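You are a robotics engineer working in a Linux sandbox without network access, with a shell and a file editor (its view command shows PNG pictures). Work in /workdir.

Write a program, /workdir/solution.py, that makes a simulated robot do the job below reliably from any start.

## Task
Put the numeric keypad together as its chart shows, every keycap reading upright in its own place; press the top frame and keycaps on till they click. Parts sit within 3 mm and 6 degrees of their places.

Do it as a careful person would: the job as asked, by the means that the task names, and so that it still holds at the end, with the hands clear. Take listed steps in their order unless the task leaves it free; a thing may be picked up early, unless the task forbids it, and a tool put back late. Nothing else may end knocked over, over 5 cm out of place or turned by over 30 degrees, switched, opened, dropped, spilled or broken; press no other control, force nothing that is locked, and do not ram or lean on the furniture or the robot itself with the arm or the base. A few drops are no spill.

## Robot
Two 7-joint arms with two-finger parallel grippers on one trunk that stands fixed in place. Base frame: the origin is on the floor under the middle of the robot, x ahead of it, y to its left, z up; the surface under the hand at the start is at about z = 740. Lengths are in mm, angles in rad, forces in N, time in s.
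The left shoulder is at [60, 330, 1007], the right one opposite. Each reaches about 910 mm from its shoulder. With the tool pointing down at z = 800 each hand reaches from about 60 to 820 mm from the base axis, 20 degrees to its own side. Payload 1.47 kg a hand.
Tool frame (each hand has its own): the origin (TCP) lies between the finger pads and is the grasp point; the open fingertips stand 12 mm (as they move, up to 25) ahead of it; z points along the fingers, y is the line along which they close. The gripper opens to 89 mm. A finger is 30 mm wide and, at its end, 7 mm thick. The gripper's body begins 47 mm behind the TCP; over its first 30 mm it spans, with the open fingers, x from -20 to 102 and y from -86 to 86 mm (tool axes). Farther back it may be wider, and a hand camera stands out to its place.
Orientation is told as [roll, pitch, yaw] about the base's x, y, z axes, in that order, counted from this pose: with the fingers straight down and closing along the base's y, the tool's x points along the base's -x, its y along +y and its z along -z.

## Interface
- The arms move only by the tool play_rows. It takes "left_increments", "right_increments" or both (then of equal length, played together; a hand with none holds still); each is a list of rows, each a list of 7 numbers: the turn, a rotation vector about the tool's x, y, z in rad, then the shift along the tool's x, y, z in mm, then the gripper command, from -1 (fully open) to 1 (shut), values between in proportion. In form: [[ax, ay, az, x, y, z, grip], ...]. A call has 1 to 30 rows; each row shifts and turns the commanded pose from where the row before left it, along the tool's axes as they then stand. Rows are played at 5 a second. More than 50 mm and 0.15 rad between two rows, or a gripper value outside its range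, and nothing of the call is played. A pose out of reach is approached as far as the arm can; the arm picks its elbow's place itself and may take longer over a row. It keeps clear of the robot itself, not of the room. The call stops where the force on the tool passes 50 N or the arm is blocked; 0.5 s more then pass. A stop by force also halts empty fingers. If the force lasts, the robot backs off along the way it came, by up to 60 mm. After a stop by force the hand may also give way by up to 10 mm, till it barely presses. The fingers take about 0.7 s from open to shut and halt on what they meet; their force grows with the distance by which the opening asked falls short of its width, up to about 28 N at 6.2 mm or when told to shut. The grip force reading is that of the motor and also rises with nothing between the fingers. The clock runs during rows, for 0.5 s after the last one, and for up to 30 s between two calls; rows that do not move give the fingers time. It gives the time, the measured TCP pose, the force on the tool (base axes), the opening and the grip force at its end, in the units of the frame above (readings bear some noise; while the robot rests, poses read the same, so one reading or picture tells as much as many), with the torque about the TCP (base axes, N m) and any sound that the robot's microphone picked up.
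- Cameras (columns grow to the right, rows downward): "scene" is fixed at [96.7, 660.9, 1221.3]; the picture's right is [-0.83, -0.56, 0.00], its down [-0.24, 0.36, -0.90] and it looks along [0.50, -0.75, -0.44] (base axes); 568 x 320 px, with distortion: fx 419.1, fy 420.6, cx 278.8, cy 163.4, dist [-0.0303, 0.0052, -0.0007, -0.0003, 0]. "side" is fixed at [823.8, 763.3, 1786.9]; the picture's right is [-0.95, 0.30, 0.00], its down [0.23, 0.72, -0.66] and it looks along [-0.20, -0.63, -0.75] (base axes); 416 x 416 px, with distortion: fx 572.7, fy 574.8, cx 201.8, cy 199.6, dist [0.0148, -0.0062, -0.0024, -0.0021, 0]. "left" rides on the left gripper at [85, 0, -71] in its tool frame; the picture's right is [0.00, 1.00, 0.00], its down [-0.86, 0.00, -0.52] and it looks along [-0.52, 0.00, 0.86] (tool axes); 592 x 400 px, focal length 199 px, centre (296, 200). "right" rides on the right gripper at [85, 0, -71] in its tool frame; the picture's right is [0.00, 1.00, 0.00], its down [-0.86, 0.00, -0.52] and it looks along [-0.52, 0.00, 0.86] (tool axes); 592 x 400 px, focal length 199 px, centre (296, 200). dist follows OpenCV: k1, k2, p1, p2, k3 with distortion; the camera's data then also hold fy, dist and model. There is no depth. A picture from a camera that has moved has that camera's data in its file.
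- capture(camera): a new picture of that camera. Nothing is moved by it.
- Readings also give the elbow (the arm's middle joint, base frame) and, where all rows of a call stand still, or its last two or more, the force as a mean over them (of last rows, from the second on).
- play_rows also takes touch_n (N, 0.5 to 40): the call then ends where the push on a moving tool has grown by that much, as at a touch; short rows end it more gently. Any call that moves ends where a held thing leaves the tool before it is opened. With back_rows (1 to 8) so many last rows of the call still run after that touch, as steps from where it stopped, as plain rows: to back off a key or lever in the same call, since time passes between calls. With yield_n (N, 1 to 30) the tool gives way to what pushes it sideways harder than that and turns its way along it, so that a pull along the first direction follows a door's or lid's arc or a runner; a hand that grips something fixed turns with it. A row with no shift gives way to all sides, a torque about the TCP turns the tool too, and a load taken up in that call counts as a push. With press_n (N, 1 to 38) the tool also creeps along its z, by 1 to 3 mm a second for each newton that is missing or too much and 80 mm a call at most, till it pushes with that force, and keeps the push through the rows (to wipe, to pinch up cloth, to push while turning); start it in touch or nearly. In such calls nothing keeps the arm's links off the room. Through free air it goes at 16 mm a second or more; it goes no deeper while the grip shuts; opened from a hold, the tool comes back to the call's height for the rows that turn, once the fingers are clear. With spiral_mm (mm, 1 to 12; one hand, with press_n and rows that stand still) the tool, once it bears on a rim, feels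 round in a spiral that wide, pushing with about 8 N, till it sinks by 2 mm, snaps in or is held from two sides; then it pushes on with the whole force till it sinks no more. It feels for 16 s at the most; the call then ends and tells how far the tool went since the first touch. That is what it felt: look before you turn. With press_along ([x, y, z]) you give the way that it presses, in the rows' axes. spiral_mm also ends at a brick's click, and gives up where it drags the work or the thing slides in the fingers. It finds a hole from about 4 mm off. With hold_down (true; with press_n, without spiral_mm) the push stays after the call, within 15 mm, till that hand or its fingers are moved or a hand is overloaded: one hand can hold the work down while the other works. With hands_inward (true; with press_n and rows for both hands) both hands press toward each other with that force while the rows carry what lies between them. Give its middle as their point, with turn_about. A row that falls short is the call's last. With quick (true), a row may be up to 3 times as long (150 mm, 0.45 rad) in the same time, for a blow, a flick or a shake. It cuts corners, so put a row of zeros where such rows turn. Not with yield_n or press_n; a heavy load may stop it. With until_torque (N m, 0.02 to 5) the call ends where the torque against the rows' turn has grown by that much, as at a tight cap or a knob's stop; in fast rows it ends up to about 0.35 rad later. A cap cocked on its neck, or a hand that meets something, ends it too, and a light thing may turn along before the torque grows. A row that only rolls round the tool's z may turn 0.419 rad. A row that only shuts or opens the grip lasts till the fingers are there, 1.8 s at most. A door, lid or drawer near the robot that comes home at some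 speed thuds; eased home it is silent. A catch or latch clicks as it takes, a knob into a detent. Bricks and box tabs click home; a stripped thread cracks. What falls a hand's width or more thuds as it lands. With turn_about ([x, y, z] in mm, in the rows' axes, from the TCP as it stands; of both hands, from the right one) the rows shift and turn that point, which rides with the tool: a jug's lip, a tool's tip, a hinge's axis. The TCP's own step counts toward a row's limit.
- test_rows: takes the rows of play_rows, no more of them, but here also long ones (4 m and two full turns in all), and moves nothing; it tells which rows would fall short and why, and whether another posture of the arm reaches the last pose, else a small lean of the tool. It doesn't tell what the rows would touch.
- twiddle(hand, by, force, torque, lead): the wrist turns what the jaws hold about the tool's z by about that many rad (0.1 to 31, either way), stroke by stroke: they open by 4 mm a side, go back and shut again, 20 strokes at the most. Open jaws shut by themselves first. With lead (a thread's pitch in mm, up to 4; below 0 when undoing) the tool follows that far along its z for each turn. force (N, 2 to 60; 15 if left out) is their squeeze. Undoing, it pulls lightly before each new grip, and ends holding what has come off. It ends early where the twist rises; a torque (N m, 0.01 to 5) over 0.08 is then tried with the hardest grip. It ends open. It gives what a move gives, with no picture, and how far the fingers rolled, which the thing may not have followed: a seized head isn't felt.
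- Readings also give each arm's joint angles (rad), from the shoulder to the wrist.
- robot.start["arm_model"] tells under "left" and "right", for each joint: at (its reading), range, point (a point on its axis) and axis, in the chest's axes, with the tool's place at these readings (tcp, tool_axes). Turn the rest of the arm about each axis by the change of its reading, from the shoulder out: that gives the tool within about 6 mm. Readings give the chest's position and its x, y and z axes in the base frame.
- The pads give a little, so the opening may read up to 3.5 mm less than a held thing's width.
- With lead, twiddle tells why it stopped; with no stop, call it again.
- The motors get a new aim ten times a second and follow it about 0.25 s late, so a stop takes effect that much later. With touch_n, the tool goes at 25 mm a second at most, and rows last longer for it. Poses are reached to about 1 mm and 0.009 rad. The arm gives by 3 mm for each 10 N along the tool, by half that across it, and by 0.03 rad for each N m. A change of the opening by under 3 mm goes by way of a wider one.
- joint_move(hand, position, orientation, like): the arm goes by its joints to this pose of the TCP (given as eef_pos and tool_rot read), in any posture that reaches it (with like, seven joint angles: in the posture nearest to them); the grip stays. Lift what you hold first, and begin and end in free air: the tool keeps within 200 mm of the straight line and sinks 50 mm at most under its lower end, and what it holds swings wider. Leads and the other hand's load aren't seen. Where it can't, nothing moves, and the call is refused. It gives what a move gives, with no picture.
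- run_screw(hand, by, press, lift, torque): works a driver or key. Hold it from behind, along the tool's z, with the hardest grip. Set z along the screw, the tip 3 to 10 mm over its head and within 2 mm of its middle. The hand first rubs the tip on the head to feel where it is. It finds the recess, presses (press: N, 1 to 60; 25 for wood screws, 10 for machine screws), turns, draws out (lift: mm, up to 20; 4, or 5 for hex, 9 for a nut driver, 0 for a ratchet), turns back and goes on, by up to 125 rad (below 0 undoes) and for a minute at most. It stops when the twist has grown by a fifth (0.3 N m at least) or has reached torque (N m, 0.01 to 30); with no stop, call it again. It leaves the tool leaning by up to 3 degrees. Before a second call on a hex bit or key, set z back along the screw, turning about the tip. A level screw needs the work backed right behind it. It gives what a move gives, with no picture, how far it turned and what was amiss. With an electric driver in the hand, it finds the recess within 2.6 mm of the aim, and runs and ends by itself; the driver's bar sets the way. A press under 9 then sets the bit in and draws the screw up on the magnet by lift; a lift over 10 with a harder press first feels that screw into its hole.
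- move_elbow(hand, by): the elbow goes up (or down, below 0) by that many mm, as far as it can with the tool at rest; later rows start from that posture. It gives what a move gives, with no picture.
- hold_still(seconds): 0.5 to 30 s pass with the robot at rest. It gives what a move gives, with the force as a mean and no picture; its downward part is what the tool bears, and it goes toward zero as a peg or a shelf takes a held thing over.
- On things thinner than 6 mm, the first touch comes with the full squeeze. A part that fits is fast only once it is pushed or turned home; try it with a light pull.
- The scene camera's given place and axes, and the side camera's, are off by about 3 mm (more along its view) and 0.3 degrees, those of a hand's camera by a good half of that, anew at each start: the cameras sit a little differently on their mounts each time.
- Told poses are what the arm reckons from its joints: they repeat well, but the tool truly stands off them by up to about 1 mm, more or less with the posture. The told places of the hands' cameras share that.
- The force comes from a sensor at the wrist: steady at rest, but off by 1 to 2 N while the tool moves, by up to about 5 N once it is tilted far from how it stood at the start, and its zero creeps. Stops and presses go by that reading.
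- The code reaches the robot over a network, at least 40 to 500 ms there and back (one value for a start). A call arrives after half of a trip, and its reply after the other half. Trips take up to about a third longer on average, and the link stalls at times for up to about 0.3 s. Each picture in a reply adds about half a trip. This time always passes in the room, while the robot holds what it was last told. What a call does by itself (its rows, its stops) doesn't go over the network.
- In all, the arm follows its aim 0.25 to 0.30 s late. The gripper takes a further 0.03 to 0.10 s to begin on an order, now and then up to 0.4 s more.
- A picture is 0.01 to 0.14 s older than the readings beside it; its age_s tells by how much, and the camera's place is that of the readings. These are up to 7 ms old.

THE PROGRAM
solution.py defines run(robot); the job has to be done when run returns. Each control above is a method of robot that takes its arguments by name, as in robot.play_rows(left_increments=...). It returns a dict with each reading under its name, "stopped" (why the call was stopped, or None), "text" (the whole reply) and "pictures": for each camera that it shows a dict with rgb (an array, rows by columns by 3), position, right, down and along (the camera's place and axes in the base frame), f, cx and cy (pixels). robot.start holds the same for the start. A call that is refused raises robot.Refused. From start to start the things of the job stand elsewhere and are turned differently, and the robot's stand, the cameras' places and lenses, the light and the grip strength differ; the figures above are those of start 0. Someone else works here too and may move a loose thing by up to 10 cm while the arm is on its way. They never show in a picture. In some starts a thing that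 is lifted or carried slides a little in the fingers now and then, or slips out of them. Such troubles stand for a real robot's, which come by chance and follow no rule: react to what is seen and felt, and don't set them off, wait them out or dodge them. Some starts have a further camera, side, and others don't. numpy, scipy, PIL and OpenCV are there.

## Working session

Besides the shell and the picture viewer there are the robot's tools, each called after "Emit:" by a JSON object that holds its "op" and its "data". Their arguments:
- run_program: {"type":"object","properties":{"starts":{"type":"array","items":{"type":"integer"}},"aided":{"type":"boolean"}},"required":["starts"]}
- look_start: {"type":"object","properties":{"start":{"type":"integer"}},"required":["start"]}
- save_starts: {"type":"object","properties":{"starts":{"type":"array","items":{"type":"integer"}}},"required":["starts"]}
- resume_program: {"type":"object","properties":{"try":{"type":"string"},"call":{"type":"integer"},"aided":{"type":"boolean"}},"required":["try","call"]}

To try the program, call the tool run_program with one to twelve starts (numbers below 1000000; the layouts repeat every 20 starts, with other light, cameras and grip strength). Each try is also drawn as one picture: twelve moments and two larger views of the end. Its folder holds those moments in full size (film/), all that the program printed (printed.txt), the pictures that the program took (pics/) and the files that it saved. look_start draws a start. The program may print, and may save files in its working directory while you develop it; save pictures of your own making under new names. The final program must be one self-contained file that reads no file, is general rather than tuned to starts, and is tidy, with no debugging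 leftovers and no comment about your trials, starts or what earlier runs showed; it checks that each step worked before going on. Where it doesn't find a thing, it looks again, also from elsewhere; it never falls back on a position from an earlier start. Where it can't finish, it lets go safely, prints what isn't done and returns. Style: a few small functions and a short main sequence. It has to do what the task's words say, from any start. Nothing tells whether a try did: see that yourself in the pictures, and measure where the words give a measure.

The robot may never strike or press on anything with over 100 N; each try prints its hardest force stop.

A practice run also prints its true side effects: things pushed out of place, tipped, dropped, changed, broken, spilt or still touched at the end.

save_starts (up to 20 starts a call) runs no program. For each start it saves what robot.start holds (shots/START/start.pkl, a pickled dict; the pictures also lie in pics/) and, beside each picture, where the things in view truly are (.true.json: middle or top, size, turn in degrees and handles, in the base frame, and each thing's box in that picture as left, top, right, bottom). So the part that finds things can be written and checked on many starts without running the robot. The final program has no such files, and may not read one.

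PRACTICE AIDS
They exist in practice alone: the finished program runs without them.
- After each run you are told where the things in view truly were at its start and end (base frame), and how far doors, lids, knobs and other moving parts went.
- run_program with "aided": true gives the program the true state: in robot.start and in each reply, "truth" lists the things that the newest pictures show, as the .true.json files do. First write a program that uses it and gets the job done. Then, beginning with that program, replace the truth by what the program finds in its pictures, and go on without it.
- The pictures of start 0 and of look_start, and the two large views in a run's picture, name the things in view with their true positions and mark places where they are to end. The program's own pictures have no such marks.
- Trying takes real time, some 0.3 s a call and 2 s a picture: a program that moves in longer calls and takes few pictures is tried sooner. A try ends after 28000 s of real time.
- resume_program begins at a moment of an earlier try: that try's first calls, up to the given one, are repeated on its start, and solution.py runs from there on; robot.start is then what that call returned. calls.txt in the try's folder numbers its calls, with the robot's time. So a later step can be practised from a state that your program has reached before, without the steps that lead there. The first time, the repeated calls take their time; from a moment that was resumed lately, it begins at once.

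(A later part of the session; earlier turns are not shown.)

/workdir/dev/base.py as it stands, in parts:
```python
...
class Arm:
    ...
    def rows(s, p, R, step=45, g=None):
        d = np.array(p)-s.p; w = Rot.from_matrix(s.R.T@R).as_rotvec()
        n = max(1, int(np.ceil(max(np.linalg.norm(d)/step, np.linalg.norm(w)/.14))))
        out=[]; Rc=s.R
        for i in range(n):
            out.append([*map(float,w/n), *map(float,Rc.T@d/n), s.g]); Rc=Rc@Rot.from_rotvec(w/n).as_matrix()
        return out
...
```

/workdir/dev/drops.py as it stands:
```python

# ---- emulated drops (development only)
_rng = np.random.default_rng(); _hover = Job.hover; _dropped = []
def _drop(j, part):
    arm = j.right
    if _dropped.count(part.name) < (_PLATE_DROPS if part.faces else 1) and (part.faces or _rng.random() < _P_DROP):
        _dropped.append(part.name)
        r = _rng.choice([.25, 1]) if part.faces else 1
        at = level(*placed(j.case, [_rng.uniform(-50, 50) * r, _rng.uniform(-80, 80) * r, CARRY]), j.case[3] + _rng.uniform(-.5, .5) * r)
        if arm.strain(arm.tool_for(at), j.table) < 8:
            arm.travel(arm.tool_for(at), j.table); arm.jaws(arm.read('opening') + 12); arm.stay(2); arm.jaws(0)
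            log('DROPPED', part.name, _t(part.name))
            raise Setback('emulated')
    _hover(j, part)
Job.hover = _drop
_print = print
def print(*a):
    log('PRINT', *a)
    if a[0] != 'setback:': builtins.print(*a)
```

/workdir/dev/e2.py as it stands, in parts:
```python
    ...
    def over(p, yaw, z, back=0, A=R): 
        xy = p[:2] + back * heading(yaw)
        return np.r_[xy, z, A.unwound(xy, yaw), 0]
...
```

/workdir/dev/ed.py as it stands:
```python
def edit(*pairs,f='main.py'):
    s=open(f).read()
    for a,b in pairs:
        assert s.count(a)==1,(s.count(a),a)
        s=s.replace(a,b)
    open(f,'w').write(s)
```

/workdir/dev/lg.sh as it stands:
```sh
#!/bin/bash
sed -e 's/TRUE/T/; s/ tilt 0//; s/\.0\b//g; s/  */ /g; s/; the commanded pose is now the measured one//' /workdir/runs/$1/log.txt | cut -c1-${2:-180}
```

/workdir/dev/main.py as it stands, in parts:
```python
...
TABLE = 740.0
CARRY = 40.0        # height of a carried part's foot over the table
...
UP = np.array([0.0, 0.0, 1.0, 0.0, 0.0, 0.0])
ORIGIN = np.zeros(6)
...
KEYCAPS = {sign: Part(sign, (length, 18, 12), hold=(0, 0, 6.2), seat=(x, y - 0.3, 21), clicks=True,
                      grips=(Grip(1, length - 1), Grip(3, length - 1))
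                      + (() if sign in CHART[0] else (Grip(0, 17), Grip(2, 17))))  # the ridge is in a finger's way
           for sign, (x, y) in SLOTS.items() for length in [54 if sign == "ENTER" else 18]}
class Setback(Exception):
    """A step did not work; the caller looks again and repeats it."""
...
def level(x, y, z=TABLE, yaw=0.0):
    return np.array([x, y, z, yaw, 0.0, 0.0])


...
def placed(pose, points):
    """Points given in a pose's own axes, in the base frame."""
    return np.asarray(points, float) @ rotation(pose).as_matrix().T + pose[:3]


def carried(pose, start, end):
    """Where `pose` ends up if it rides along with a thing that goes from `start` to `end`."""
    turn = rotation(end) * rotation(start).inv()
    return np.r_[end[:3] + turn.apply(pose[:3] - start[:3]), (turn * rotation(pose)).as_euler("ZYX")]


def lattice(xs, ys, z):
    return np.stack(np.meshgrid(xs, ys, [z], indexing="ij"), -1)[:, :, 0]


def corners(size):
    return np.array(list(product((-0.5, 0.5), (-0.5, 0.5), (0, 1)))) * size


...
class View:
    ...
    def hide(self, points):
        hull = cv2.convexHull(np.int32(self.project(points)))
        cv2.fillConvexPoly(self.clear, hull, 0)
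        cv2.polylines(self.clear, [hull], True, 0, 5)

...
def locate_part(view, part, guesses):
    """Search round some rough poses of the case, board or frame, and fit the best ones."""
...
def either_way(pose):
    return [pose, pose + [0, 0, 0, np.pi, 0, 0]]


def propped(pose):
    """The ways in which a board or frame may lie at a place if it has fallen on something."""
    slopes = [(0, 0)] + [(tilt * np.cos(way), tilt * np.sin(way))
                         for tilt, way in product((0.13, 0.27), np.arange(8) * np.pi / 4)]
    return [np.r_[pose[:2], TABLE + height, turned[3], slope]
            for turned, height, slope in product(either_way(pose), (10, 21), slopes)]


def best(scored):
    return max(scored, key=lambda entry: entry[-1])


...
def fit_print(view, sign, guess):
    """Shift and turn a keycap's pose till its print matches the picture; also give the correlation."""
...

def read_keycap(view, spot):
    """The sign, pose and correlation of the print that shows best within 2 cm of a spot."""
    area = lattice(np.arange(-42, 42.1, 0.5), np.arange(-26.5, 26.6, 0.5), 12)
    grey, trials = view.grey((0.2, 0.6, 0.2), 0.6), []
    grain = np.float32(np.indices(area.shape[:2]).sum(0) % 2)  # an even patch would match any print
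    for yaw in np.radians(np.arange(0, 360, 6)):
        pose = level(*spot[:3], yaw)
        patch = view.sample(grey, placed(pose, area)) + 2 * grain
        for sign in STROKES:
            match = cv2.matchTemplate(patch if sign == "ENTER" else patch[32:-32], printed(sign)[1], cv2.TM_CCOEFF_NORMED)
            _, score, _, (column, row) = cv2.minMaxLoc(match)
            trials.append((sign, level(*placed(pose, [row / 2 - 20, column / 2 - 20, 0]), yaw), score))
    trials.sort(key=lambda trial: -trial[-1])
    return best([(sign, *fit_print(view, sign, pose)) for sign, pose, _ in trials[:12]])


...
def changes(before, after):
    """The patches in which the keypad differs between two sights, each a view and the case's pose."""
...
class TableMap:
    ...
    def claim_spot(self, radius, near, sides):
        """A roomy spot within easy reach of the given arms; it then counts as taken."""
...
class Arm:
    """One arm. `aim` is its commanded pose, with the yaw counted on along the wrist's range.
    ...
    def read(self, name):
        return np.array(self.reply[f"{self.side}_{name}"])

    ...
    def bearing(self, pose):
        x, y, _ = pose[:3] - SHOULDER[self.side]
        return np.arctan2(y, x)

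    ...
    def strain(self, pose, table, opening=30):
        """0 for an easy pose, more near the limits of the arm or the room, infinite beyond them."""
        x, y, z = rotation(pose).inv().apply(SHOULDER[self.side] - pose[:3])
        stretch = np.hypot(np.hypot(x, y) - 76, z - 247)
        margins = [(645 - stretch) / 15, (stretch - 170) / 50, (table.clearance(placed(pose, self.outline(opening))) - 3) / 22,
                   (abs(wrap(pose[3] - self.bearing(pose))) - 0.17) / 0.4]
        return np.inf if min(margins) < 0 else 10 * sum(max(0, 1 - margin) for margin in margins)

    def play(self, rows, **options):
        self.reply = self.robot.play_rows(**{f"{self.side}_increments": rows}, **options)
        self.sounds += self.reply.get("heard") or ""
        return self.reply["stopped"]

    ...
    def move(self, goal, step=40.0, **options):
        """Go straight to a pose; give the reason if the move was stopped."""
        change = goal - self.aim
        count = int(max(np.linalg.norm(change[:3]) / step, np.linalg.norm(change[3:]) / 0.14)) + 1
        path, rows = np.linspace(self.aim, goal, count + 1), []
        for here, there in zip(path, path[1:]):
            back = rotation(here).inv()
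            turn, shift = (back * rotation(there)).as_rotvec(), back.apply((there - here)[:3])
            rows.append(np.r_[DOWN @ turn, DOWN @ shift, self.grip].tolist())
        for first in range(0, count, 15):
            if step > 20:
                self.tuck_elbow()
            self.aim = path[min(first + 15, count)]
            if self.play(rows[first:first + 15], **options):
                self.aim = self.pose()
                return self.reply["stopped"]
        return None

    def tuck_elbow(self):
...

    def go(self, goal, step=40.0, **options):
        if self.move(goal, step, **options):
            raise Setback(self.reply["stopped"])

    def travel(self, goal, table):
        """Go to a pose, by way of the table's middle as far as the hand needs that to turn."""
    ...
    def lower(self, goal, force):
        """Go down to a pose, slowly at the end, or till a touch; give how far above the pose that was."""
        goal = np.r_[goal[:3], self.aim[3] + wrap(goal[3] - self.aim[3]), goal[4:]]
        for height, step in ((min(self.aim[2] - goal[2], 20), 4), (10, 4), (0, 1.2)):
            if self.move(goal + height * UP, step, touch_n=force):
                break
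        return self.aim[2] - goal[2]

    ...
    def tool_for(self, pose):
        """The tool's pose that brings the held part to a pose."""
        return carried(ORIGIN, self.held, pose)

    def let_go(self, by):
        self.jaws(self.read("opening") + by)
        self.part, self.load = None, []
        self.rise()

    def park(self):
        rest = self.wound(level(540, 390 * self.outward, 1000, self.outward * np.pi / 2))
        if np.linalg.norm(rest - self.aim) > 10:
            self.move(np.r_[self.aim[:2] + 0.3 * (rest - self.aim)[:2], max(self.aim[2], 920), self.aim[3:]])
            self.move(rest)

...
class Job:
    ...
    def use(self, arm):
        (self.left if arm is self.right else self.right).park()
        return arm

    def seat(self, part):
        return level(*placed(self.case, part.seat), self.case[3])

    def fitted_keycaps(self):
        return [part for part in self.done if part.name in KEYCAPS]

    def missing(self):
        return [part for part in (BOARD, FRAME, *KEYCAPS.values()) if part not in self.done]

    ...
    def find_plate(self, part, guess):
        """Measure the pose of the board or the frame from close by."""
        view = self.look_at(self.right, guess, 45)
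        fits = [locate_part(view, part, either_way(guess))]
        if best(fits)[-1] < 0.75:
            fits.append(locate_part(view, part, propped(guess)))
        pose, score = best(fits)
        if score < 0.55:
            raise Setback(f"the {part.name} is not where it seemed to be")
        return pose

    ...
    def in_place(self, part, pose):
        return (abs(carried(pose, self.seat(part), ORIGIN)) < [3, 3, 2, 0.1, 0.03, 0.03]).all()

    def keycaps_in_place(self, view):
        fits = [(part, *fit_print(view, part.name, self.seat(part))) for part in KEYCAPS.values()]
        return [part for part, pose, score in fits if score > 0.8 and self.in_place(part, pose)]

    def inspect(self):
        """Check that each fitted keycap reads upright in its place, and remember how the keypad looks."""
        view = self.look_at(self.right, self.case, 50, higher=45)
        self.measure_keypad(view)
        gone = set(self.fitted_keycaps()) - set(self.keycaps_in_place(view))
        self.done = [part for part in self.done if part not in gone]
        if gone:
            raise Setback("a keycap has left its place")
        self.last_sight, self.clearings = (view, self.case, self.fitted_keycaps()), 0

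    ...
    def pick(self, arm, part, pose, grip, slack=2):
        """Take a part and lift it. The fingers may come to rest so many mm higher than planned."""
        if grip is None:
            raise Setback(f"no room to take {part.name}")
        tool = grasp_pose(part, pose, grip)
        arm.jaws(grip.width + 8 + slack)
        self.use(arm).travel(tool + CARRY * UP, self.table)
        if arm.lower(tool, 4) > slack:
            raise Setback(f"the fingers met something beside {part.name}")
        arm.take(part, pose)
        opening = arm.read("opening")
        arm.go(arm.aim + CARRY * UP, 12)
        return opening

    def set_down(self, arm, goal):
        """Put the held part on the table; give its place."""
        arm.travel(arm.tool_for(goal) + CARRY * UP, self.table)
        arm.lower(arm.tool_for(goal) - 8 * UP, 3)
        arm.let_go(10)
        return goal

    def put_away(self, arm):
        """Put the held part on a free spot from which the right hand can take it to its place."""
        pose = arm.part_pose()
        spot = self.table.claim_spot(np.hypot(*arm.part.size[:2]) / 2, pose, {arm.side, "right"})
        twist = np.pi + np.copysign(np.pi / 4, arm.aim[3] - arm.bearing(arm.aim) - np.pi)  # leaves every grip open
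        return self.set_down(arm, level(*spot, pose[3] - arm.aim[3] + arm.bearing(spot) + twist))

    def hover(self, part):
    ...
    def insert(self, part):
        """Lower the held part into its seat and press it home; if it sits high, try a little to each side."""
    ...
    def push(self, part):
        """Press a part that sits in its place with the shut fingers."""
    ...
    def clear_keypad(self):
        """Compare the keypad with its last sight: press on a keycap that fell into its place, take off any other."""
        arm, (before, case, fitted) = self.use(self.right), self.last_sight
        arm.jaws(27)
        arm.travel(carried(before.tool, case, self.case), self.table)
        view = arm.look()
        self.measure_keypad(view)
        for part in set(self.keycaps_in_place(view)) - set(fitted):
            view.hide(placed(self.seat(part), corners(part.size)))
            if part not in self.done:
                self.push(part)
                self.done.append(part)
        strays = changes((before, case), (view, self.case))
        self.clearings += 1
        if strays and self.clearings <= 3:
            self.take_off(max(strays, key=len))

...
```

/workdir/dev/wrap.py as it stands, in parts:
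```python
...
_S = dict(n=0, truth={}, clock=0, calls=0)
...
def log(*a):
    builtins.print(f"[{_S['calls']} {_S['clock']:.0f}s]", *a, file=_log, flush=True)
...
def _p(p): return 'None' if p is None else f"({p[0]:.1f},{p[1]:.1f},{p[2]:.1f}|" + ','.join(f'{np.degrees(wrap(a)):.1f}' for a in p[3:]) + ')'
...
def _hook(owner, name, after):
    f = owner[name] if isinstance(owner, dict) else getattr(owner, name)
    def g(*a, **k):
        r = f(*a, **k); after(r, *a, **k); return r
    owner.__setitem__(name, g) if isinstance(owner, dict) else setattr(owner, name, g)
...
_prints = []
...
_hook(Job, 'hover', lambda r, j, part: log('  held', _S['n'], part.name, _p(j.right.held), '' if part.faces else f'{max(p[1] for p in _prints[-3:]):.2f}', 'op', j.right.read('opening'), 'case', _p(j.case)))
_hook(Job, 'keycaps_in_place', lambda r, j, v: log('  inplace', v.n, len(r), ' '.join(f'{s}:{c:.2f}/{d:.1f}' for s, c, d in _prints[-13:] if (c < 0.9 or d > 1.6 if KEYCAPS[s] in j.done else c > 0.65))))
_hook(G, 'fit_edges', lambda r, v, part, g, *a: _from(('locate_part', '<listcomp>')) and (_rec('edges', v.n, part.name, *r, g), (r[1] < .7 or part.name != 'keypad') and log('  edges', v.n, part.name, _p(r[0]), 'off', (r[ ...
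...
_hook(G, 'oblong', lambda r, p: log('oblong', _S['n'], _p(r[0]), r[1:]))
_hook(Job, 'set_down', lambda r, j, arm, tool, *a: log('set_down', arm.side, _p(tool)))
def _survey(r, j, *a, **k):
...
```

View /workdir/runs/018_start2/film.png

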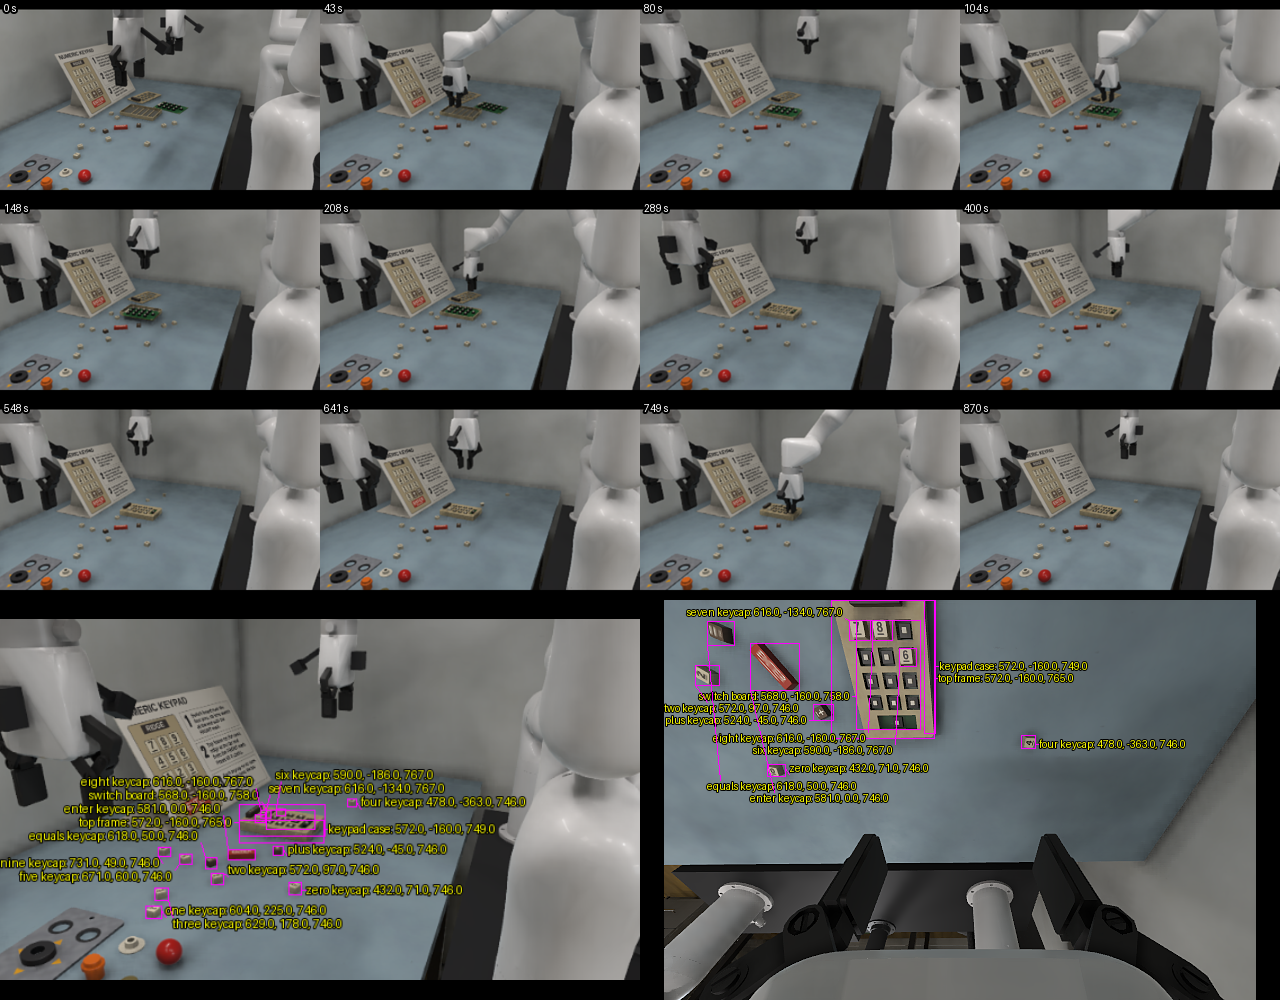

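```bash
cd /workdir/dev; cat > /tmp/e.py <<'E'
import sys; sys.path.insert(0,'/workdir/dev')
from ed import edit
edit(
('''            if self.play(rows[first:first + 15], **options):
                self.aim = self.pose()
                return self.reply["stopped"]
        return None
''','''            stopped = self.play(rows[first:first + 15], **options)
            if stopped or (abs(self.pose() - self.aim) > [4, 4, 4, 0.05, 0.05, 0.05]).any():
                self.aim = self.pose()
                return stopped or "the hand fell short of its aim"
        return None
'''),
('''"""Go straight to a pose; give the reason if the move was stopped."""''','''"""Go straight to a pose; give the reason if the hand did not get there."""'''),
('''        if self.move(goal, step, **options):
            raise Setback(self.reply["stopped"])
''','''        trouble = self.move(goal, step)
        if trouble:
            raise Setback(trouble)

    def unflip(self):
        """Go back to the usual posture if the wrist or the shoulder has flipped over."""
        joints = self.read("joint angles")
        if abs(self.aim[4]) < 0.3 and (joints[5] < 0 or abs(joints[[0, 2]]).max() > 2):
            home = level(520, 270 * self.outward, 1020, np.pi)
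            self.withdraw(home)
            self.move(np.r_[home[:3], self.aim[3:]])
            self.reply = self.robot.joint_move(hand=self.side, position=home[:3].tolist(),
                                               orientation=[0, 0, np.pi], like=[0, 0, 0, 2, 0, 1.2, 0])
            self.aim = home
'''),
('''def go(self, goal, step=40.0, **options):''','''def go(self, goal, step=40.0):'''),
('''    def park(self):
''','''    def withdraw(self, towards):
        self.move(np.r_[self.aim[:2] + 0.3 * (towards - self.aim)[:2], max(self.aim[2], 920), self.aim[3:]])

    def park(self):
'''),
('''            self.move(np.r_[self.aim[:2] + 0.3 * (rest - self.aim)[:2], max(self.aim[2], 920), self.aim[3:]])
''','''            self.withdraw(rest)
'''),
('''        (self.left if arm is self.right else self.right).park()
''','''        (self.left if arm is self.right else self.right).park()
        arm.unflip()
'''),
('''    def set_down(self, arm, goal):
        """Put the held part on the table; give its place."""
        arm.travel(arm.tool_for(goal) + CARRY * UP, self.table)
        arm.lower(arm.tool_for(goal) - 8 * UP, 3)
        arm.let_go(10)
        return goal

''',''),
('''        """Put the held part on a free spot from which the right hand can take it to its place."""''',
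 '''        """Put the held part on a free spot from which the right hand can fit it; give its new pose."""'''),
('''        return self.set_down(arm, level(*spot, pose[3] - arm.aim[3] + arm.bearing(spot) + twist))
''','''        goal = level(*spot, pose[3] - arm.aim[3] + arm.bearing(spot) + twist)
        arm.travel(arm.tool_for(goal) + CARRY * UP, self.table)
        arm.lower(arm.tool_for(goal) - 8 * UP, 3)
        arm.let_go(10)
        arm.go(level(*arm.aim[:4]))
        return goal
'''),
('''        if grip is None:
            return self.put_away(arm)
        arm.held = carried(np.r_[6, 0, 9, 0, -1.25, 0], ORIGIN, arm.held)
        spot = self.table.claim_spot(60, pose, {arm.side, "right"})
        return self.set_down(arm, carried(level(-50, 0, 0), ORIGIN, level(*spot, arm.bearing(spot) + np.pi)))
''','''        if grip:  # its broader side, which faces the hand, is to be its foot
            arm.held = carried(np.r_[6, 0, 9, 0, -1.25, 0], ORIGIN, arm.held)
        return self.put_away(arm)
'''),
('''def read_keycap(view, spot):
    """The sign, pose and correlation of the print that shows best within 2 cm of a spot."""
    area = lattice(np.arange(-42, 42.1, 0.5), np.arange(-26.5, 26.6, 0.5), 12)
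''','''def read_keycap(view, spot, within=20):
    """The sign, pose and correlation of the print that shows best near a spot."""
    area = lattice(*(np.arange(-half - within, half + within + 0.1, 0.5) for half in (22, 6.5)), 12)
'''),
('''[row / 2 - 20, column / 2 - 20, 0]''','''[row / 2 - within, column / 2 - within, 0]'''),
('''        fits = [locate_part(view, part, either_way(guess))]
        if best(fits)[-1] < 0.75:
            fits.append(locate_part(view, part, propped(guess)))
        pose, score = best(fits)
''','''        pose, score = locate_part(view, part, either_way(guess))
        if score < 0.8 or abs(pose[2] - TABLE) > 3:
            pose, score = best([(pose, score), locate_part(view, part, propped(guess))])
'''),
('''        for part in set(self.keycaps_in_place(view)) - set(fitted):
            view.hide(placed(self.seat(part), corners(part.size)))
            if part not in self.done:
                self.push(part)
                self.done.append(part)
        strays = changes((before, case), (view, self.case))
''','''        for part in self.keycaps_in_place(view, self.missing()):
            sign, pose, _ = read_keycap(view, self.seat(part), 3)
            if sign == part.name and self.in_place(part, pose):
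                self.push(part)
                self.done.append(part)
        for part in set(self.fitted_keycaps()) - set(fitted):
            view.hide(placed(self.seat(part), corners(part.size)))
        strays = [patch for patch in changes((before, case), (view, self.case)) if len(patch) < 2500]
'''),
('''    def keycaps_in_place(self, view):
        fits = [(part, *fit_print(view, part.name, self.seat(part))) for part in KEYCAPS.values()]
''','''    def keycaps_in_place(self, view, keycaps):
        fits = [(part, *fit_print(view, part.name, self.seat(part))) for part in keycaps]
'''),
('''set(self.keycaps_in_place(view))
''','''set(self.keycaps_in_place(view, self.fitted_keycaps()))
'''),
)
edit(
("lambda r, j, v: log('  inplace', v.n, len(r), ' '.join(f'{s}:{c:.2f}/{d:.1f}' for s, c, d in _prints[-13:] if","lambda r, j, v, ks: log('  inplace', v.n, len(r), ' '.join(f'{s}:{c:.2f}/{d:.1f}' for s, c, d in _prints[len(_prints) - len(ks):] if"),
("_hook(Job, 'set_down', lambda r, j, arm, tool, *a: log('set_down', arm.side, _p(tool)))", """_hook(Job, 'put_away', lambda r, j, arm: log('set_down', arm.side, _p(r), arm.read('joint angles')))
_uf = Arm.unflip
def _unflip(arm):
    o = arm.reply; q = arm.read('joint angles'); _uf(arm)
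    if arm.reply is not o: _S['calls'] += 1; log('UNFLIP', q, arm.read('joint angles'), arm.reply['stopped'])
Arm.unflip = _unflip"""),
f='wrap.py')
edit(("        if arm.strain(arm.tool_for(at), j.table) < 8:","""        if not part.faces and _rng.random() < _P_WRONG:
            at = j.seat(j.missing()[_rng.integers(len(j.missing()))]); at[2] = TABLE + CARRY
        if arm.strain(arm.tool_for(at), j.table) < 8:"""), f='drops.py')
E
python3 /tmp/e.py && (cat main.py wrap.py drops.py; echo "_P_DROP, _PLATE_DROPS, _P_WRONG = .55, 1, .15") > ../solution.py; python3 -m py_compile ../solution.py
```

```text
(no output)
```

Emit:
{"op": "run_program", "data": {"starts": [8,10,12,13,15,18], "aided": true}}

```text
start 8: the program ran to its end; ended at 1421 s after 960 calls; force stops 0; side effects: none; picture: runs/019_start8/film.png
truly, at the start (base frame, mm): keypad case middle [551.0, -225.0, 749.0], turned -91.0 degrees; switch board middle [559.0, -414.0, 746.0], turned 75.0 degrees; top frame middle [564.0, -598.0, 750.0], turned 102.0 degrees; seven keycap middle [340.0, -194.0, 746.0], turned 130.0 degrees; eight keycap middle [463.0, 122.0, 746.0], turned -144.0 degrees; nine keycap middle [648.0, -48.0, 746.0], turned -132.0 degrees; four keycap middle [682.0, -306.0, 746.0], turned -48.0 degrees; five keycap middle [579.0, -78.0, 746.0], turned -144.0 degrees; six keycap middle [393.0, 18.0, 746.0], turned -109.0 degrees; one keycap middle [505.0, -87.0, 746.0], turned 171.0 degrees; two keycap middle [705.0, -38.0, 746.0], turned 13.0 degrees; three keycap middle [678.0, 132.0, 746.0], turned -98.0 degrees; zero keycap middle [440.0, -88.0, 746.0], turned -135.0 degrees; plus keycap middle [654.0, -94.0, 746.0], turned 6.0 degrees; equals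 keycap middle [564.0, 65.0, 746.0], turned -66.0 degrees; enter keycap middle [708.0, 29.0, 746.0], turned -33.0 degrees
truly, at the end (base frame, mm): keypad case middle [553.0, -228.0, 749.0], turned -90.0 degrees; switch board middle [549.0, -228.0, 758.0], turned -90.0 degrees; top frame middle [553.0, -228.0, 765.0], turned -90.0 degrees; seven keycap middle [596.0, -202.0, 767.0], turned -90.0 degrees; eight keycap middle [597.0, -228.0, 767.0], turned -90.0 degrees; nine keycap middle [597.0, -254.0, 767.0], turned -90.0 degrees; four keycap middle [570.0, -202.0, 767.0], turned -90.0 degrees; five keycap middle [571.0, -228.0, 767.0], turned -90.0 degrees; six keycap middle [571.0, -254.0, 767.0], turned -90.0 degrees; one keycap middle [544.0, -202.0, 767.0], turned -89.0 degrees; two keycap middle [545.0, -228.0, 767.0], turned -90.0 degrees; three keycap middle [545.0, -254.0, 767.0], turned -90.0 degrees; zero keycap middle [518.0, -203.0, 767.0], turned -89.0 degrees; plus keycap middle [519.0, -229.0, 767.0], turned -90.0 degrees; equals keycap middle [519.0, -255.0, 767.0], turned -90.0 degrees; enter keycap middle [493.0, -229.0, 767.0], turned -90.0 degrees
the keypad is together

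start 10: the program ran to its end; ended at 921 s after 642 calls; force stops 0; side effects: none; picture: runs/019_start10/film.png
truly, at the start (base frame, mm): keypad case middle [566.0, -191.0, 749.0], turned -90.0 degrees; switch board middle [509.0, -326.0, 746.0], turned 90.0 degrees; top frame middle [583.0, -516.0, 750.0], turned -142.0 degrees; seven keycap middle [587.0, 162.0, 746.0], turned -61.0 degrees; eight keycap middle [402.0, -206.0, 746.0], turned 97.0 degrees; nine keycap middle [631.0, -109.0, 746.0], turned 49.0 degrees; four keycap middle [589.0, -44.0, 746.0], turned 146.0 degrees; five keycap middle [556.0, 45.0, 746.0], turned 145.0 degrees; six keycap middle [729.0, -279.0, 746.0], turned -162.0 degrees; one keycap middle [581.0, 99.0, 746.0], turned -21.0 degrees; two keycap middle [693.0, -75.0, 746.0], turned 109.0 degrees; three keycap middle [345.0, 50.0, 746.0], turned -123.0 degrees; zero keycap middle [421.0, -114.0, 746.0], turned -82.0 degrees; plus keycap middle [460.0, -88.0, 746.0], turned 132.0 degrees; equals keycap middle [716.0, 8.0, 746.0], turned 132.0 degrees; enter keycap middle [738.0, 124.0, 746.0], turned -162.0 degrees
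truly, at the end (base frame, mm): keypad case middle [571.0, -193.0, 749.0], turned -89.0 degrees; switch board middle [566.0, -194.0, 758.0], turned -89.0 degrees; top frame middle [571.0, -193.0, 765.0], turned -89.0 degrees; seven keycap middle [614.0, -167.0, 767.0], turned -90.0 degrees; eight keycap middle [614.0, -193.0, 767.0], turned -90.0 degrees; nine keycap middle [615.0, -219.0, 767.0], turned -89.0 degrees; four keycap middle [588.0, -167.0, 767.0], turned -89.0 degrees; five keycap middle [588.0, -193.0, 767.0], turned -90.0 degrees; six keycap middle [589.0, -219.0, 767.0], turned -90.0 degrees; one keycap middle [562.0, -168.0, 767.0], turned -90.0 degrees; two keycap middle [562.0, -194.0, 767.0], turned -89.0 degrees; three keycap middle [563.0, -220.0, 767.0], turned -90.0 degrees; zero keycap middle [536.0, -168.0, 767.0], turned -89.0 degrees; plus keycap middle [536.0, -194.0, 767.0], turned -90.0 degrees; equals keycap middle [537.0, -220.0, 767.0], turned -89.0 degrees; enter keycap middle [510.0, -194.0, 767.0], turned -89.0 degrees
the keypad is together

start 12: the program ran to its end; ended at 1702 s after 1197 calls; force stops 0; side effects: none; picture: runs/019_start12/film.png
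truly, at the start (base frame, mm): keypad case middle [582.0, -174.0, 749.0], turned -91.0 degrees; switch board middle [518.0, -310.0, 746.0], turned -90.0 degrees; top frame middle [660.0, -492.0, 750.0], turned 127.0 degrees; seven keycap middle [656.0, -55.0, 746.0], turned -42.0 degrees; eight keycap middle [661.0, 47.0, 746.0], turned 44.0 degrees; nine keycap middle [410.0, -82.0, 746.0], turned -61.0 degrees; four keycap middle [588.0, 13.0, 746.0], turned 99.0 degrees; five keycap middle [520.0, -66.0, 746.0], turned -56.0 degrees; six keycap middle [378.0, 120.0, 746.0], turned -31.0 degrees; one keycap middle [596.0, -71.0, 746.0], turned 165.0 degrees; two keycap middle [716.0, -141.0, 746.0], turned -56.0 degrees; three keycap middle [699.0, -27.0, 746.0], turned -108.0 degrees; zero keycap middle [758.0, 99.0, 746.0], turned -52.0 degrees; plus keycap middle [464.0, 17.0, 746.0], turned 58.0 degrees; equals keycap middle [682.0, -338.0, 746.0], turned -146.0 degrees; enter keycap middle [635.0, 133.0, 746.0], turned -71.0 degrees
truly, at the end (base frame, mm): keypad case middle [580.0, -169.0, 749.0], turned -88.0 degrees; switch board middle [575.0, -170.0, 758.0], turned -88.0 degrees; top frame middle [580.0, -169.0, 765.0], turned -88.0 degrees; seven keycap middle [622.0, -142.0, 767.0], turned -88.0 degrees; eight keycap middle [623.0, -168.0, 767.0], turned -89.0 degrees; nine keycap middle [624.0, -194.0, 767.0], turned -88.0 degrees; four keycap middle [596.0, -143.0, 767.0], turned -88.0 degrees; five keycap middle [597.0, -169.0, 767.0], turned -87.0 degrees; six keycap middle [598.0, -195.0, 767.0], turned -88.0 degrees; one keycap middle [570.0, -144.0, 767.0], turned -88.0 degrees; two keycap middle [571.0, -170.0, 767.0], turned -89.0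 degrees; three keycap middle [572.0, -196.0, 767.0], turned -88.0 degrees; zero keycap middle [544.0, -145.0, 767.0], turned -88.0 degrees; plus keycap middle [545.0, -171.0, 767.0], turned -88.0 degrees; equals keycap middle [546.0, -197.0, 767.0], turned -88.0 degrees; enter keycap middle [519.0, -172.0, 767.0], turned -88.0 degrees
the keypad is together

start 13: the program ran to its end; ended at 501 s after 342 calls; force stops 0; side effects: none; picture: runs/019_start13/film.png
truly, at the start (base frame, mm): keypad case middle [572.0, -160.0, 749.0], turned -90.0 degrees; switch board middle [588.0, -303.0, 746.0], turned 88.0 degrees; top frame middle [402.0, -464.0, 750.0], turned 1.0 degrees; seven keycap middle [740.0, 188.0, 746.0], turned 24.0 degrees; eight keycap middle [728.0, -239.0, 746.0], turned -5.0 degrees; nine keycap middle [577.0, 143.0, 746.0], turned -9.0 degrees; four keycap middle [554.0, -23.0, 746.0], turned 155.0 degrees; five keycap middle [449.0, -46.0, 746.0], turned -40.0 degrees; six keycap middle [700.0, -164.0, 746.0], turned 21.0 degrees; one keycap middle [636.0, -56.0, 746.0], turned 7.0 degrees; two keycap middle [588.0, 29.0, 746.0], turned -69.0 degrees; three keycap middle [708.0, 44.0, 746.0], turned 36.0 degrees; zero keycap middle [635.0, 134.0, 746.0], turned 47.0 degrees; plus keycap middle [635.0, 0.0, 746.0], turned 84.0 degrees; equals keycap middle [514.0, 230.0, 746.0], turned 14.0 degrees; enter keycap middle [543.0, 51.0, 746.0], turned 99.0 degrees
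truly, at the end (base frame, mm): keypad case middle [572.0, -160.0, 749.0], turned -90.0 degrees; switch board middle [568.0, -160.0, 758.0], turned -90.0 degrees; top frame middle [572.0, -160.0, 765.0], turned -90.0 degrees; seven keycap middle [740.0, 188.0, 746.0], turned 24.0 degrees; eight keycap middle [616.0, -160.0, 767.0], turned -90.0 degrees; nine keycap middle [577.0, 143.0, 746.0], turned -9.0 degrees; four keycap middle [554.0, -23.0, 746.0], turned 155.0 degrees; five keycap middle [642.0, -156.0, 781.0], turned -72.0 degrees; six keycap middle [590.0, -186.0, 767.0], turned -90.0 degrees; one keycap middle [707.0, -125.0, 749.0], turned -24.0 degrees; two keycap middle [588.0, 29.0, 746.0], turned -69.0 degrees; three keycap middle [708.0, 44.0, 746.0], turned 36.0 degrees; zero keycap middle [635.0, 134.0, 746.0], turned 47.0 degrees; plus keycap middle [635.0, 0.0, 746.0], turned 84.0 degrees; equals keycap middle [514.0, 230.0, 746.0], turned 14.0 degrees; enter keycap middle [543.0, 51.0, 746.0], turned 99.0 degrees
not done: 7, 9, 4, 5, 1, 2, 3, 0, +, =, ENTER

start 15: the program ran to its end; ended at 1061 s after 755 calls; force stops 0; side effects: none; picture: runs/019_start15/film.png
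truly, at the start (base frame, mm): keypad case middle [587.0, -119.0, 749.0], turned -89.0 degrees; switch board middle [544.0, -282.0, 746.0], turned -63.0 degrees; top frame middle [423.0, -509.0, 750.0], turned -32.0 degrees; seven keycap middle [715.0, -203.0, 746.0], turned 177.0 degrees; eight keycap middle [519.0, -33.0, 746.0], turned 165.0 degrees; nine keycap middle [559.0, 4.0, 746.0], turned 122.0 degrees; four keycap middle [641.0, 60.0, 746.0], turned -19.0 degrees; five keycap middle [441.0, 6.0, 746.0], turned -105.0 degrees; six keycap middle [420.0, -110.0, 746.0], turned 113.0 degrees; one keycap middle [754.0, 79.0, 746.0], turned 24.0 degrees; two keycap middle [495.0, 170.0, 746.0], turned 80.0 degrees; three keycap middle [697.0, -98.0, 746.0], turned -16.0 degrees; zero keycap middle [448.0, 58.0, 746.0], turned 116.0 degrees; plus keycap middle [674.0, 13.0, 746.0], turned 170.0 degrees; equals keycap middle [696.0, -243.0, 746.0], turned 3.0 degrees; enter keycap middle [708.0, 135.0, 746.0], turned -180.0 degrees
truly, at the end (base frame, mm): keypad case middle [585.0, -119.0, 749.0], turned -89.0 degrees; switch board middle [582.0, -119.0, 758.0], turned -89.0 degrees; top frame middle [585.0, -119.0, 765.0], turned -89.0 degrees; seven keycap middle [629.0, -92.0, 767.0], turned -89.0 degrees; eight keycap middle [630.0, -118.0, 767.0], turned -89.0 degrees; nine keycap middle [630.0, -144.0, 767.0], turned -89.0 degrees; four keycap middle [577.0, -119.0, 767.0], turned -89.0 degrees; five keycap middle [604.0, -118.0, 767.0], turned -88.0 degrees; six keycap middle [604.0, -144.0, 767.0], turned -88.0 degrees; one keycap middle [754.0, 79.0, 746.0], turned 24.0 degrees; two keycap middle [579.0, 44.0, 746.0], turned -99.0 degrees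; three keycap middle [578.0, -145.0, 767.0], turned -89.0 degrees; zero keycap middle [551.0, -94.0, 767.0], turned -89.0 degrees; plus keycap middle [552.0, -120.0, 767.0], turned -89.0 degrees; equals keycap middle [552.0, -146.0, 767.0], turned -88.0 degrees; enter keycap middle [708.0, 135.0, 746.0], turned -180.0 degrees
not done: 4, 1, 2, ENTER

start 18: the program ran to its end; ended at 3333 s after 2522 calls; force stops 0; side effects: none; picture: runs/019_start18/film.png
truly, at the start (base frame, mm): keypad case middle [463.0, -329.0, 749.0], turned 11.0 degrees; switch board middle [647.0, -394.0, 746.0], turned 124.0 degrees; top frame middle [498.0, -601.0, 750.0], turned -55.0 degrees; seven keycap middle [367.0, -47.0, 746.0], turned -173.0 degrees; eight keycap middle [621.0, 100.0, 746.0], turned 38.0 degrees; nine keycap middle [634.0, 142.0, 746.0], turned -13.0 degrees; four keycap middle [631.0, 52.0, 746.0], turned -79.0 degrees; five keycap middle [478.0, 41.0, 746.0], turned 135.0 degrees; six keycap middle [578.0, -262.0, 746.0], turned 35.0 degrees; one keycap middle [567.0, -105.0, 746.0], turned -83.0 degrees; two keycap middle [635.0, -28.0, 746.0], turned -59.0 degrees; three keycap middle [669.0, -126.0, 746.0], turned 142.0 degrees; zero keycap middle [437.0, 137.0, 746.0], turned 4.0 degrees; plus keycap middle [609.0, -136.0, 746.0], turned -41.0 degrees; equals keycap middle [782.0, 49.0, 746.0], turned 123.0 degrees; enter keycap middle [664.0, -209.0, 746.0], turned -144.0 degrees
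truly, at the end (base frame, mm): keypad case middle [462.0, -332.0, 749.0], turned 12.0 degrees; switch board middle [463.0, -336.0, 758.0], turned 12.0 degrees; top frame middle [462.0, -332.0, 765.0], turned 12.0 degrees; seven keycap middle [427.0, -295.0, 767.0], turned 13.0 degrees; eight keycap middle [452.0, -289.0, 767.0], turned 13.0 degrees; nine keycap middle [478.0, -284.0, 767.0], turned 13.0 degrees; four keycap middle [432.0, -320.0, 768.0], turned 13.0 degrees; five keycap middle [458.0, -315.0, 767.0], turned 13.0 degrees; six keycap middle [483.0, -309.0, 767.0], turned 12.0 degrees; one keycap middle [438.0, -346.0, 767.0], turned 13.0 degrees; two keycap middle [464.0, -340.0, 767.0], turned 12.0 degrees; three keycap middle [489.0, -334.0, 767.0], turned 13.0 degrees; zero keycap middle [444.0, -371.0, 767.0], turned 12.0 degrees; plus keycap middle [469.0, -365.0, 767.0], turned 13.0 degrees; equals keycap middle [385.0, -303.0, 749.0], turned 42.0 degrees; enter keycap middle [475.0, -391.0, 767.0], turned 12.0 degrees
not done: =
```

```bash
cd /workdir/dev; grep -c DROPPED ../runs/019*/log.txt; grep -hE "UNFLIP|fell short|blocked" ../runs/019*/log.txt | cut -c1-160 | head; ./lg.sh 019_start13 170 | tail -42 | grep -v elbow; echo; ./lg.sh 019_start15 170 | tail -48| grep -v elbow
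```

```text
../runs/019_start10/log.txt:3
../runs/019_start12/log.txt:10
../runs/019_start13/log.txt:3
../runs/019_start15/log.txt:6
../runs/019_start18/log.txt:14
../runs/019_start8/log.txt:9
[241 375s] read 41 [321.91 -72.88 740. ] -> 8 (328.2,-70.3,740|-91,0,0) 0.957 T [329, -70, 746] -92
[248 386s] picked right 8 [ 3 17 0 0 0] tool (328.2,-70.3,811.1|179,0,0) op 16.6 27.4 T [329, -68, 786] -91 tilt 1
[251 389s] held 42 8 (-0.9,-0.4,-31.1|90,0,0) 0.75 op 16.6 case (571.9,-160.3,740|-90,0,0)
[254 394s] insert 8 h=1.8 op 16.6 seat (615.6,-160.2,761|-90,0,0) T [616, -160, 768] -90 tilt 1
[255 397s] call right {'press_n': 11, 'yield_n': 2} (615.5,-159.6,792.7|-179.9,0.1,0.1) F [-1.7 -0.8 11.4] [-0.1 0.01] op 16.6 27.7 None {'heard': 'snap'}
[261 403s] inplace 43 2 
[264 406s] read 44 [635.76 -59.06 740. ] -> 1 (635.6,-56.8,740|6.1,0,0) 0.963 T [636, -56, 746] 7
[271 417s] picked right 1 [ 2 17 0 0 0] tool (635.6,-56.8,811.1|-173.9,0,0) op 17.3 27.8 T [636, -56, 786] 6
[273 421s] MOVED one keycap [641, -141, 786] -65 -> [643, -141, 781] -63 0 hand (640.7,-139.9,811.3|115.3,-0.1,0.3)
[275 423s] DROPPED 1 T [641, -142, 781] -66
[275 423s] PRINT setback: emulated
[277 426s] call right {} (640.1,-140,812.7|115.3,-0.1,0.3) F [-0.2 0.2 0.7] [-0.03 -0.04] op 2.9 0 stopped in row 1 (right hand): the held thing left the tool 
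[281 430s] inplace 45 0 
[281 430s] oblong 45 (637.2,-144.1,740|0,0,0) (17.00005531311035, 24.000009536743164)
[281 430s] PRINT setback: no room to take a stray keycap
[285 434s] inplace 46 0 
[285 434s] oblong 46 (637.4,-144.4,740|-0,0,0) (17.000051498413086, 24.000011444091797)
[285 434s] PRINT setback: no room to take a stray keycap
[289 437s] inplace 47 0 
[289 437s] oblong 47 (637.2,-144.2,740|0,0,0) (17.000057220458984, 24.000009536743164)
[289 437s] PRINT setback: no room to take a stray keycap
[293 441s] inplace 48 0 
[296 443s] inplace 49 2 
[312 462s] survey 6 17
[315 466s] read 54 [444. -48. 740.] -> 5 (445.1,-46.2,740|-38.1,0,0) 0.967 T [446, -46, 746] -40
[322 478s] picked right 5 [ 3 17 0 0 0] tool (445.1,-46.2,811.1|-128.1,0,0) op 17.3 28.2 T [446, -46, 786] -39
[324 481s] MOVED five keycap [640, -158, 788] -73 -> [642, -157, 781] -72 0 hand (638.6,-158.8,812.8|-162.5,-0.1,-0.1)
[324 481s] MOVED one keycap [655, -145, 780] -54 -> [657, -141, 782] -53 15 hand (638.6,-158.8,812.8|-162.5,-0.1,-0.1)
[326 483s] DROPPED 5 T [642, -156, 781] -72
[326 483s] PRINT setback: emulated
[328 485s] call right {} (637.6,-159.1,814.5|-162.5,-0.2,-0.1) F [0.4 0. 0.8] [0. 0.06] op 2.9 0 stopped in row 1 (right hand): the held thing left the tool 
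[332 489s] inplace 55 0 
[332 489s] oblong 55 (638.8,-151.4,740|0,0,0) (18.000057220458984, 40.00000762939453)
[332 489s] PRINT setback: no room to take a stray keycap
[336 493s] inplace 56 0 
[336 493s] oblong 56 (638,-151.8,740|0,0,0) (17.00005340576172, 39.00000762939453)
[336 493s] PRINT setback: no room to take a stray keycap
[340 496s] inplace 57 0 
[340 496s] oblong 57 (638.2,-151.7,740|-0,0,0) (17.000049591064453, 39.00001525878906)
[340 496s] PRINT setback: no room to take a stray keycap
[342 501s] PRINT not done: 7, 9, 4, 5, 1, 2, 3, 0, +, =, ENTER
[342 501s] real 393.92136240005493 cpu 57.957783784 pics 57 tucks 3 camoff [ 0.24 35.84 103.86]

[524 760s] oblong 76 (576.8,-122.3,740|91.2,0,0) (24.000009536743164, 30.000051498413086)
[530 769s] PRINT setback: the fingers missed a stray keycap
[536 775s] inplace 77 0 
[536 775s] oblong 77 (576.9,-122.3,740|91.2,0,0) (24.000011444091797, 28.000049591064453)
[542 784s] PRINT setback: the fingers missed a stray keycap
[548 790s] inplace 78 0 
[551 792s] inplace 79 9 
[568 813s] survey 7 9
[571 816s] read 84 [493.64 164.96 740. ] -> 2 (495.1,170.9,740|79,0,0) 0.973 T [495, 170, 746] 80
[578 829s] picked right 2 [ 3 17 0 0 0] tool (495.1,170.9,811.1|-11,0,0) op 16.7 27.1 T [495, 170, 786] 79 tilt 1
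[581 836s] MOVED two keycap [569, -148, 786] -101 -> [603, -192, 746] 92 0 hand (569.1,-147.9,811.6|169.2,-0.1,-0.2)
[583 838s] DROPPED 2 T [603, -192, 746] 92
[583 838s] PRINT setback: emulated
[589 845s] inplace 85 0 
[592 847s] inplace 86 9 
[610 869s] survey 8 9
[613 873s] read 91 [ 601.82 -190. 740. ] -> 2 (602.5,-191.6,740|91.2,0,0) 0.976 T [603, -192, 746] 92
[620 884s] picked right 2 [ 2 17 0 0 0] tool (602.5,-191.6,811.1|-88.8,0,0) op 16.7 26.6 T [602, -193, 786] 91
[625 891s] held 92 2 (0.5,-0.2,-31.1|-180,0,0) 0.98 op 16.7 case (585,-118,740|-88.8,0,0)
[627 894s] insert 2 h=12.1 op 16.7 seat (576.8,-118.1,761|-88.8,0,0) T [578, -119, 779] -89
[630 897s] insert 2 h=12.1 op 16.7 seat (576.8,-118.1,761|-88.8,0,0) T [576, -116, 779] -89
[632 900s] insert 2 h=11.8 op 16.7 seat (576.8,-118.1,761|-88.8,0,0) T [577, -119, 779] -89
[633 901s] PRINT setback: 2 did not go home
[642 914s] set_down right (576,44,740|-9.1,0,0) [ 0.73 0.74 -0.14 1.44 0.12 0.98 0.72]
[646 919s] inplace 93 0 1:0.65/4.2
[649 921s] inplace 94 9 
[666 942s] survey 9 11
[669 945s] read 99 [576.84 46.71 740. ] -> 2 (575,45.5,740|-9.5,0,0) 0.975 T [575, 45, 746] -9
[676 956s] picked right 2 [ 3 17 0 0 0] tool (575,45.5,811.1|-99.5,0,0) op 17.3 26.8 T [575, 44, 787] -10 tilt 1
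[679 960s] held 100 2 (1.1,-0.4,-31.1|90,0,0) 0.95 op 17.3 case (585.4,-118,740|-88.7,0,0)
[681 962s] insert 2 h=11.9 op 17.3 seat (577.1,-118.2,761|-88.7,0,0) T [578, -119, 779] -89 tilt 1
[684 966s] insert 2 h=11.7 op 17.3 seat (577.1,-118.2,761|-88.7,0,0) T [576, -119, 779] -89
[687 969s] insert 2 h=11.8 op 16.7 seat (577.1,-118.2,761|-88.7,0,0) T [578, -119, 779] -89
[688 970s] PRINT setback: 2 did not go home
[697 982s] set_down right (580,-276,740|-129.1,0,0) [ 0.61 0.44 -0.54 2.01 0.31 0.77 0.57]
[701 986s] inplace 101 0 
[704 988s] inplace 102 9 
[721 1011s] survey 10 10
[724 1015s] read 107 [ 578.1 -277.05 740. ] -> 2 (578.5,-275.6,740|-129.9,0,0) 0.976 T [579, -276, 746] -129
[733 1031s] picked right 2 [ 3 17 0 0 0] tool (578.5,-275.6,811.1|140.1,0,0) op 17.3 26.7 T [579, -276, 786] -130 tilt 1
[736 1034s] held 108 2 (0,-0.3,-31.1|90,0,0) 0.95 op 17.3 case (585.6,-118,740|-88.7,0,0)
[738 1036s] insert 2 h=11.4 op 17.3 seat (577.3,-118.1,761|-88.7,0,0) T [578, -119, 779] -89
[741 1040s] insert 2 h=11.7 op 16.7 seat (577.3,-118.1,761|-88.7,0,0) T [576, -118, 779] -89 tilt 1
[744 1043s] insert 2 h=11.4 op 16.7 seat (577.3,-118.1,761|-88.7,0,0) T [580, -118, 779] -89
[745 1044s] PRINT setback: 2 did not go home
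[753 1056s] set_down right (580,44,740|-99.3,0,0) [ 0.83 0.76 -0.29 1.42 0.24 0.99 0.65]
[755 1061s] PRINT not done: 4, 1, 2, ENTER
[755 1061s] real 864.2465045452118 cpu 73.89684710499999 pics 108 tucks 10 camoff [ 0.2 36.82 104.47]
```

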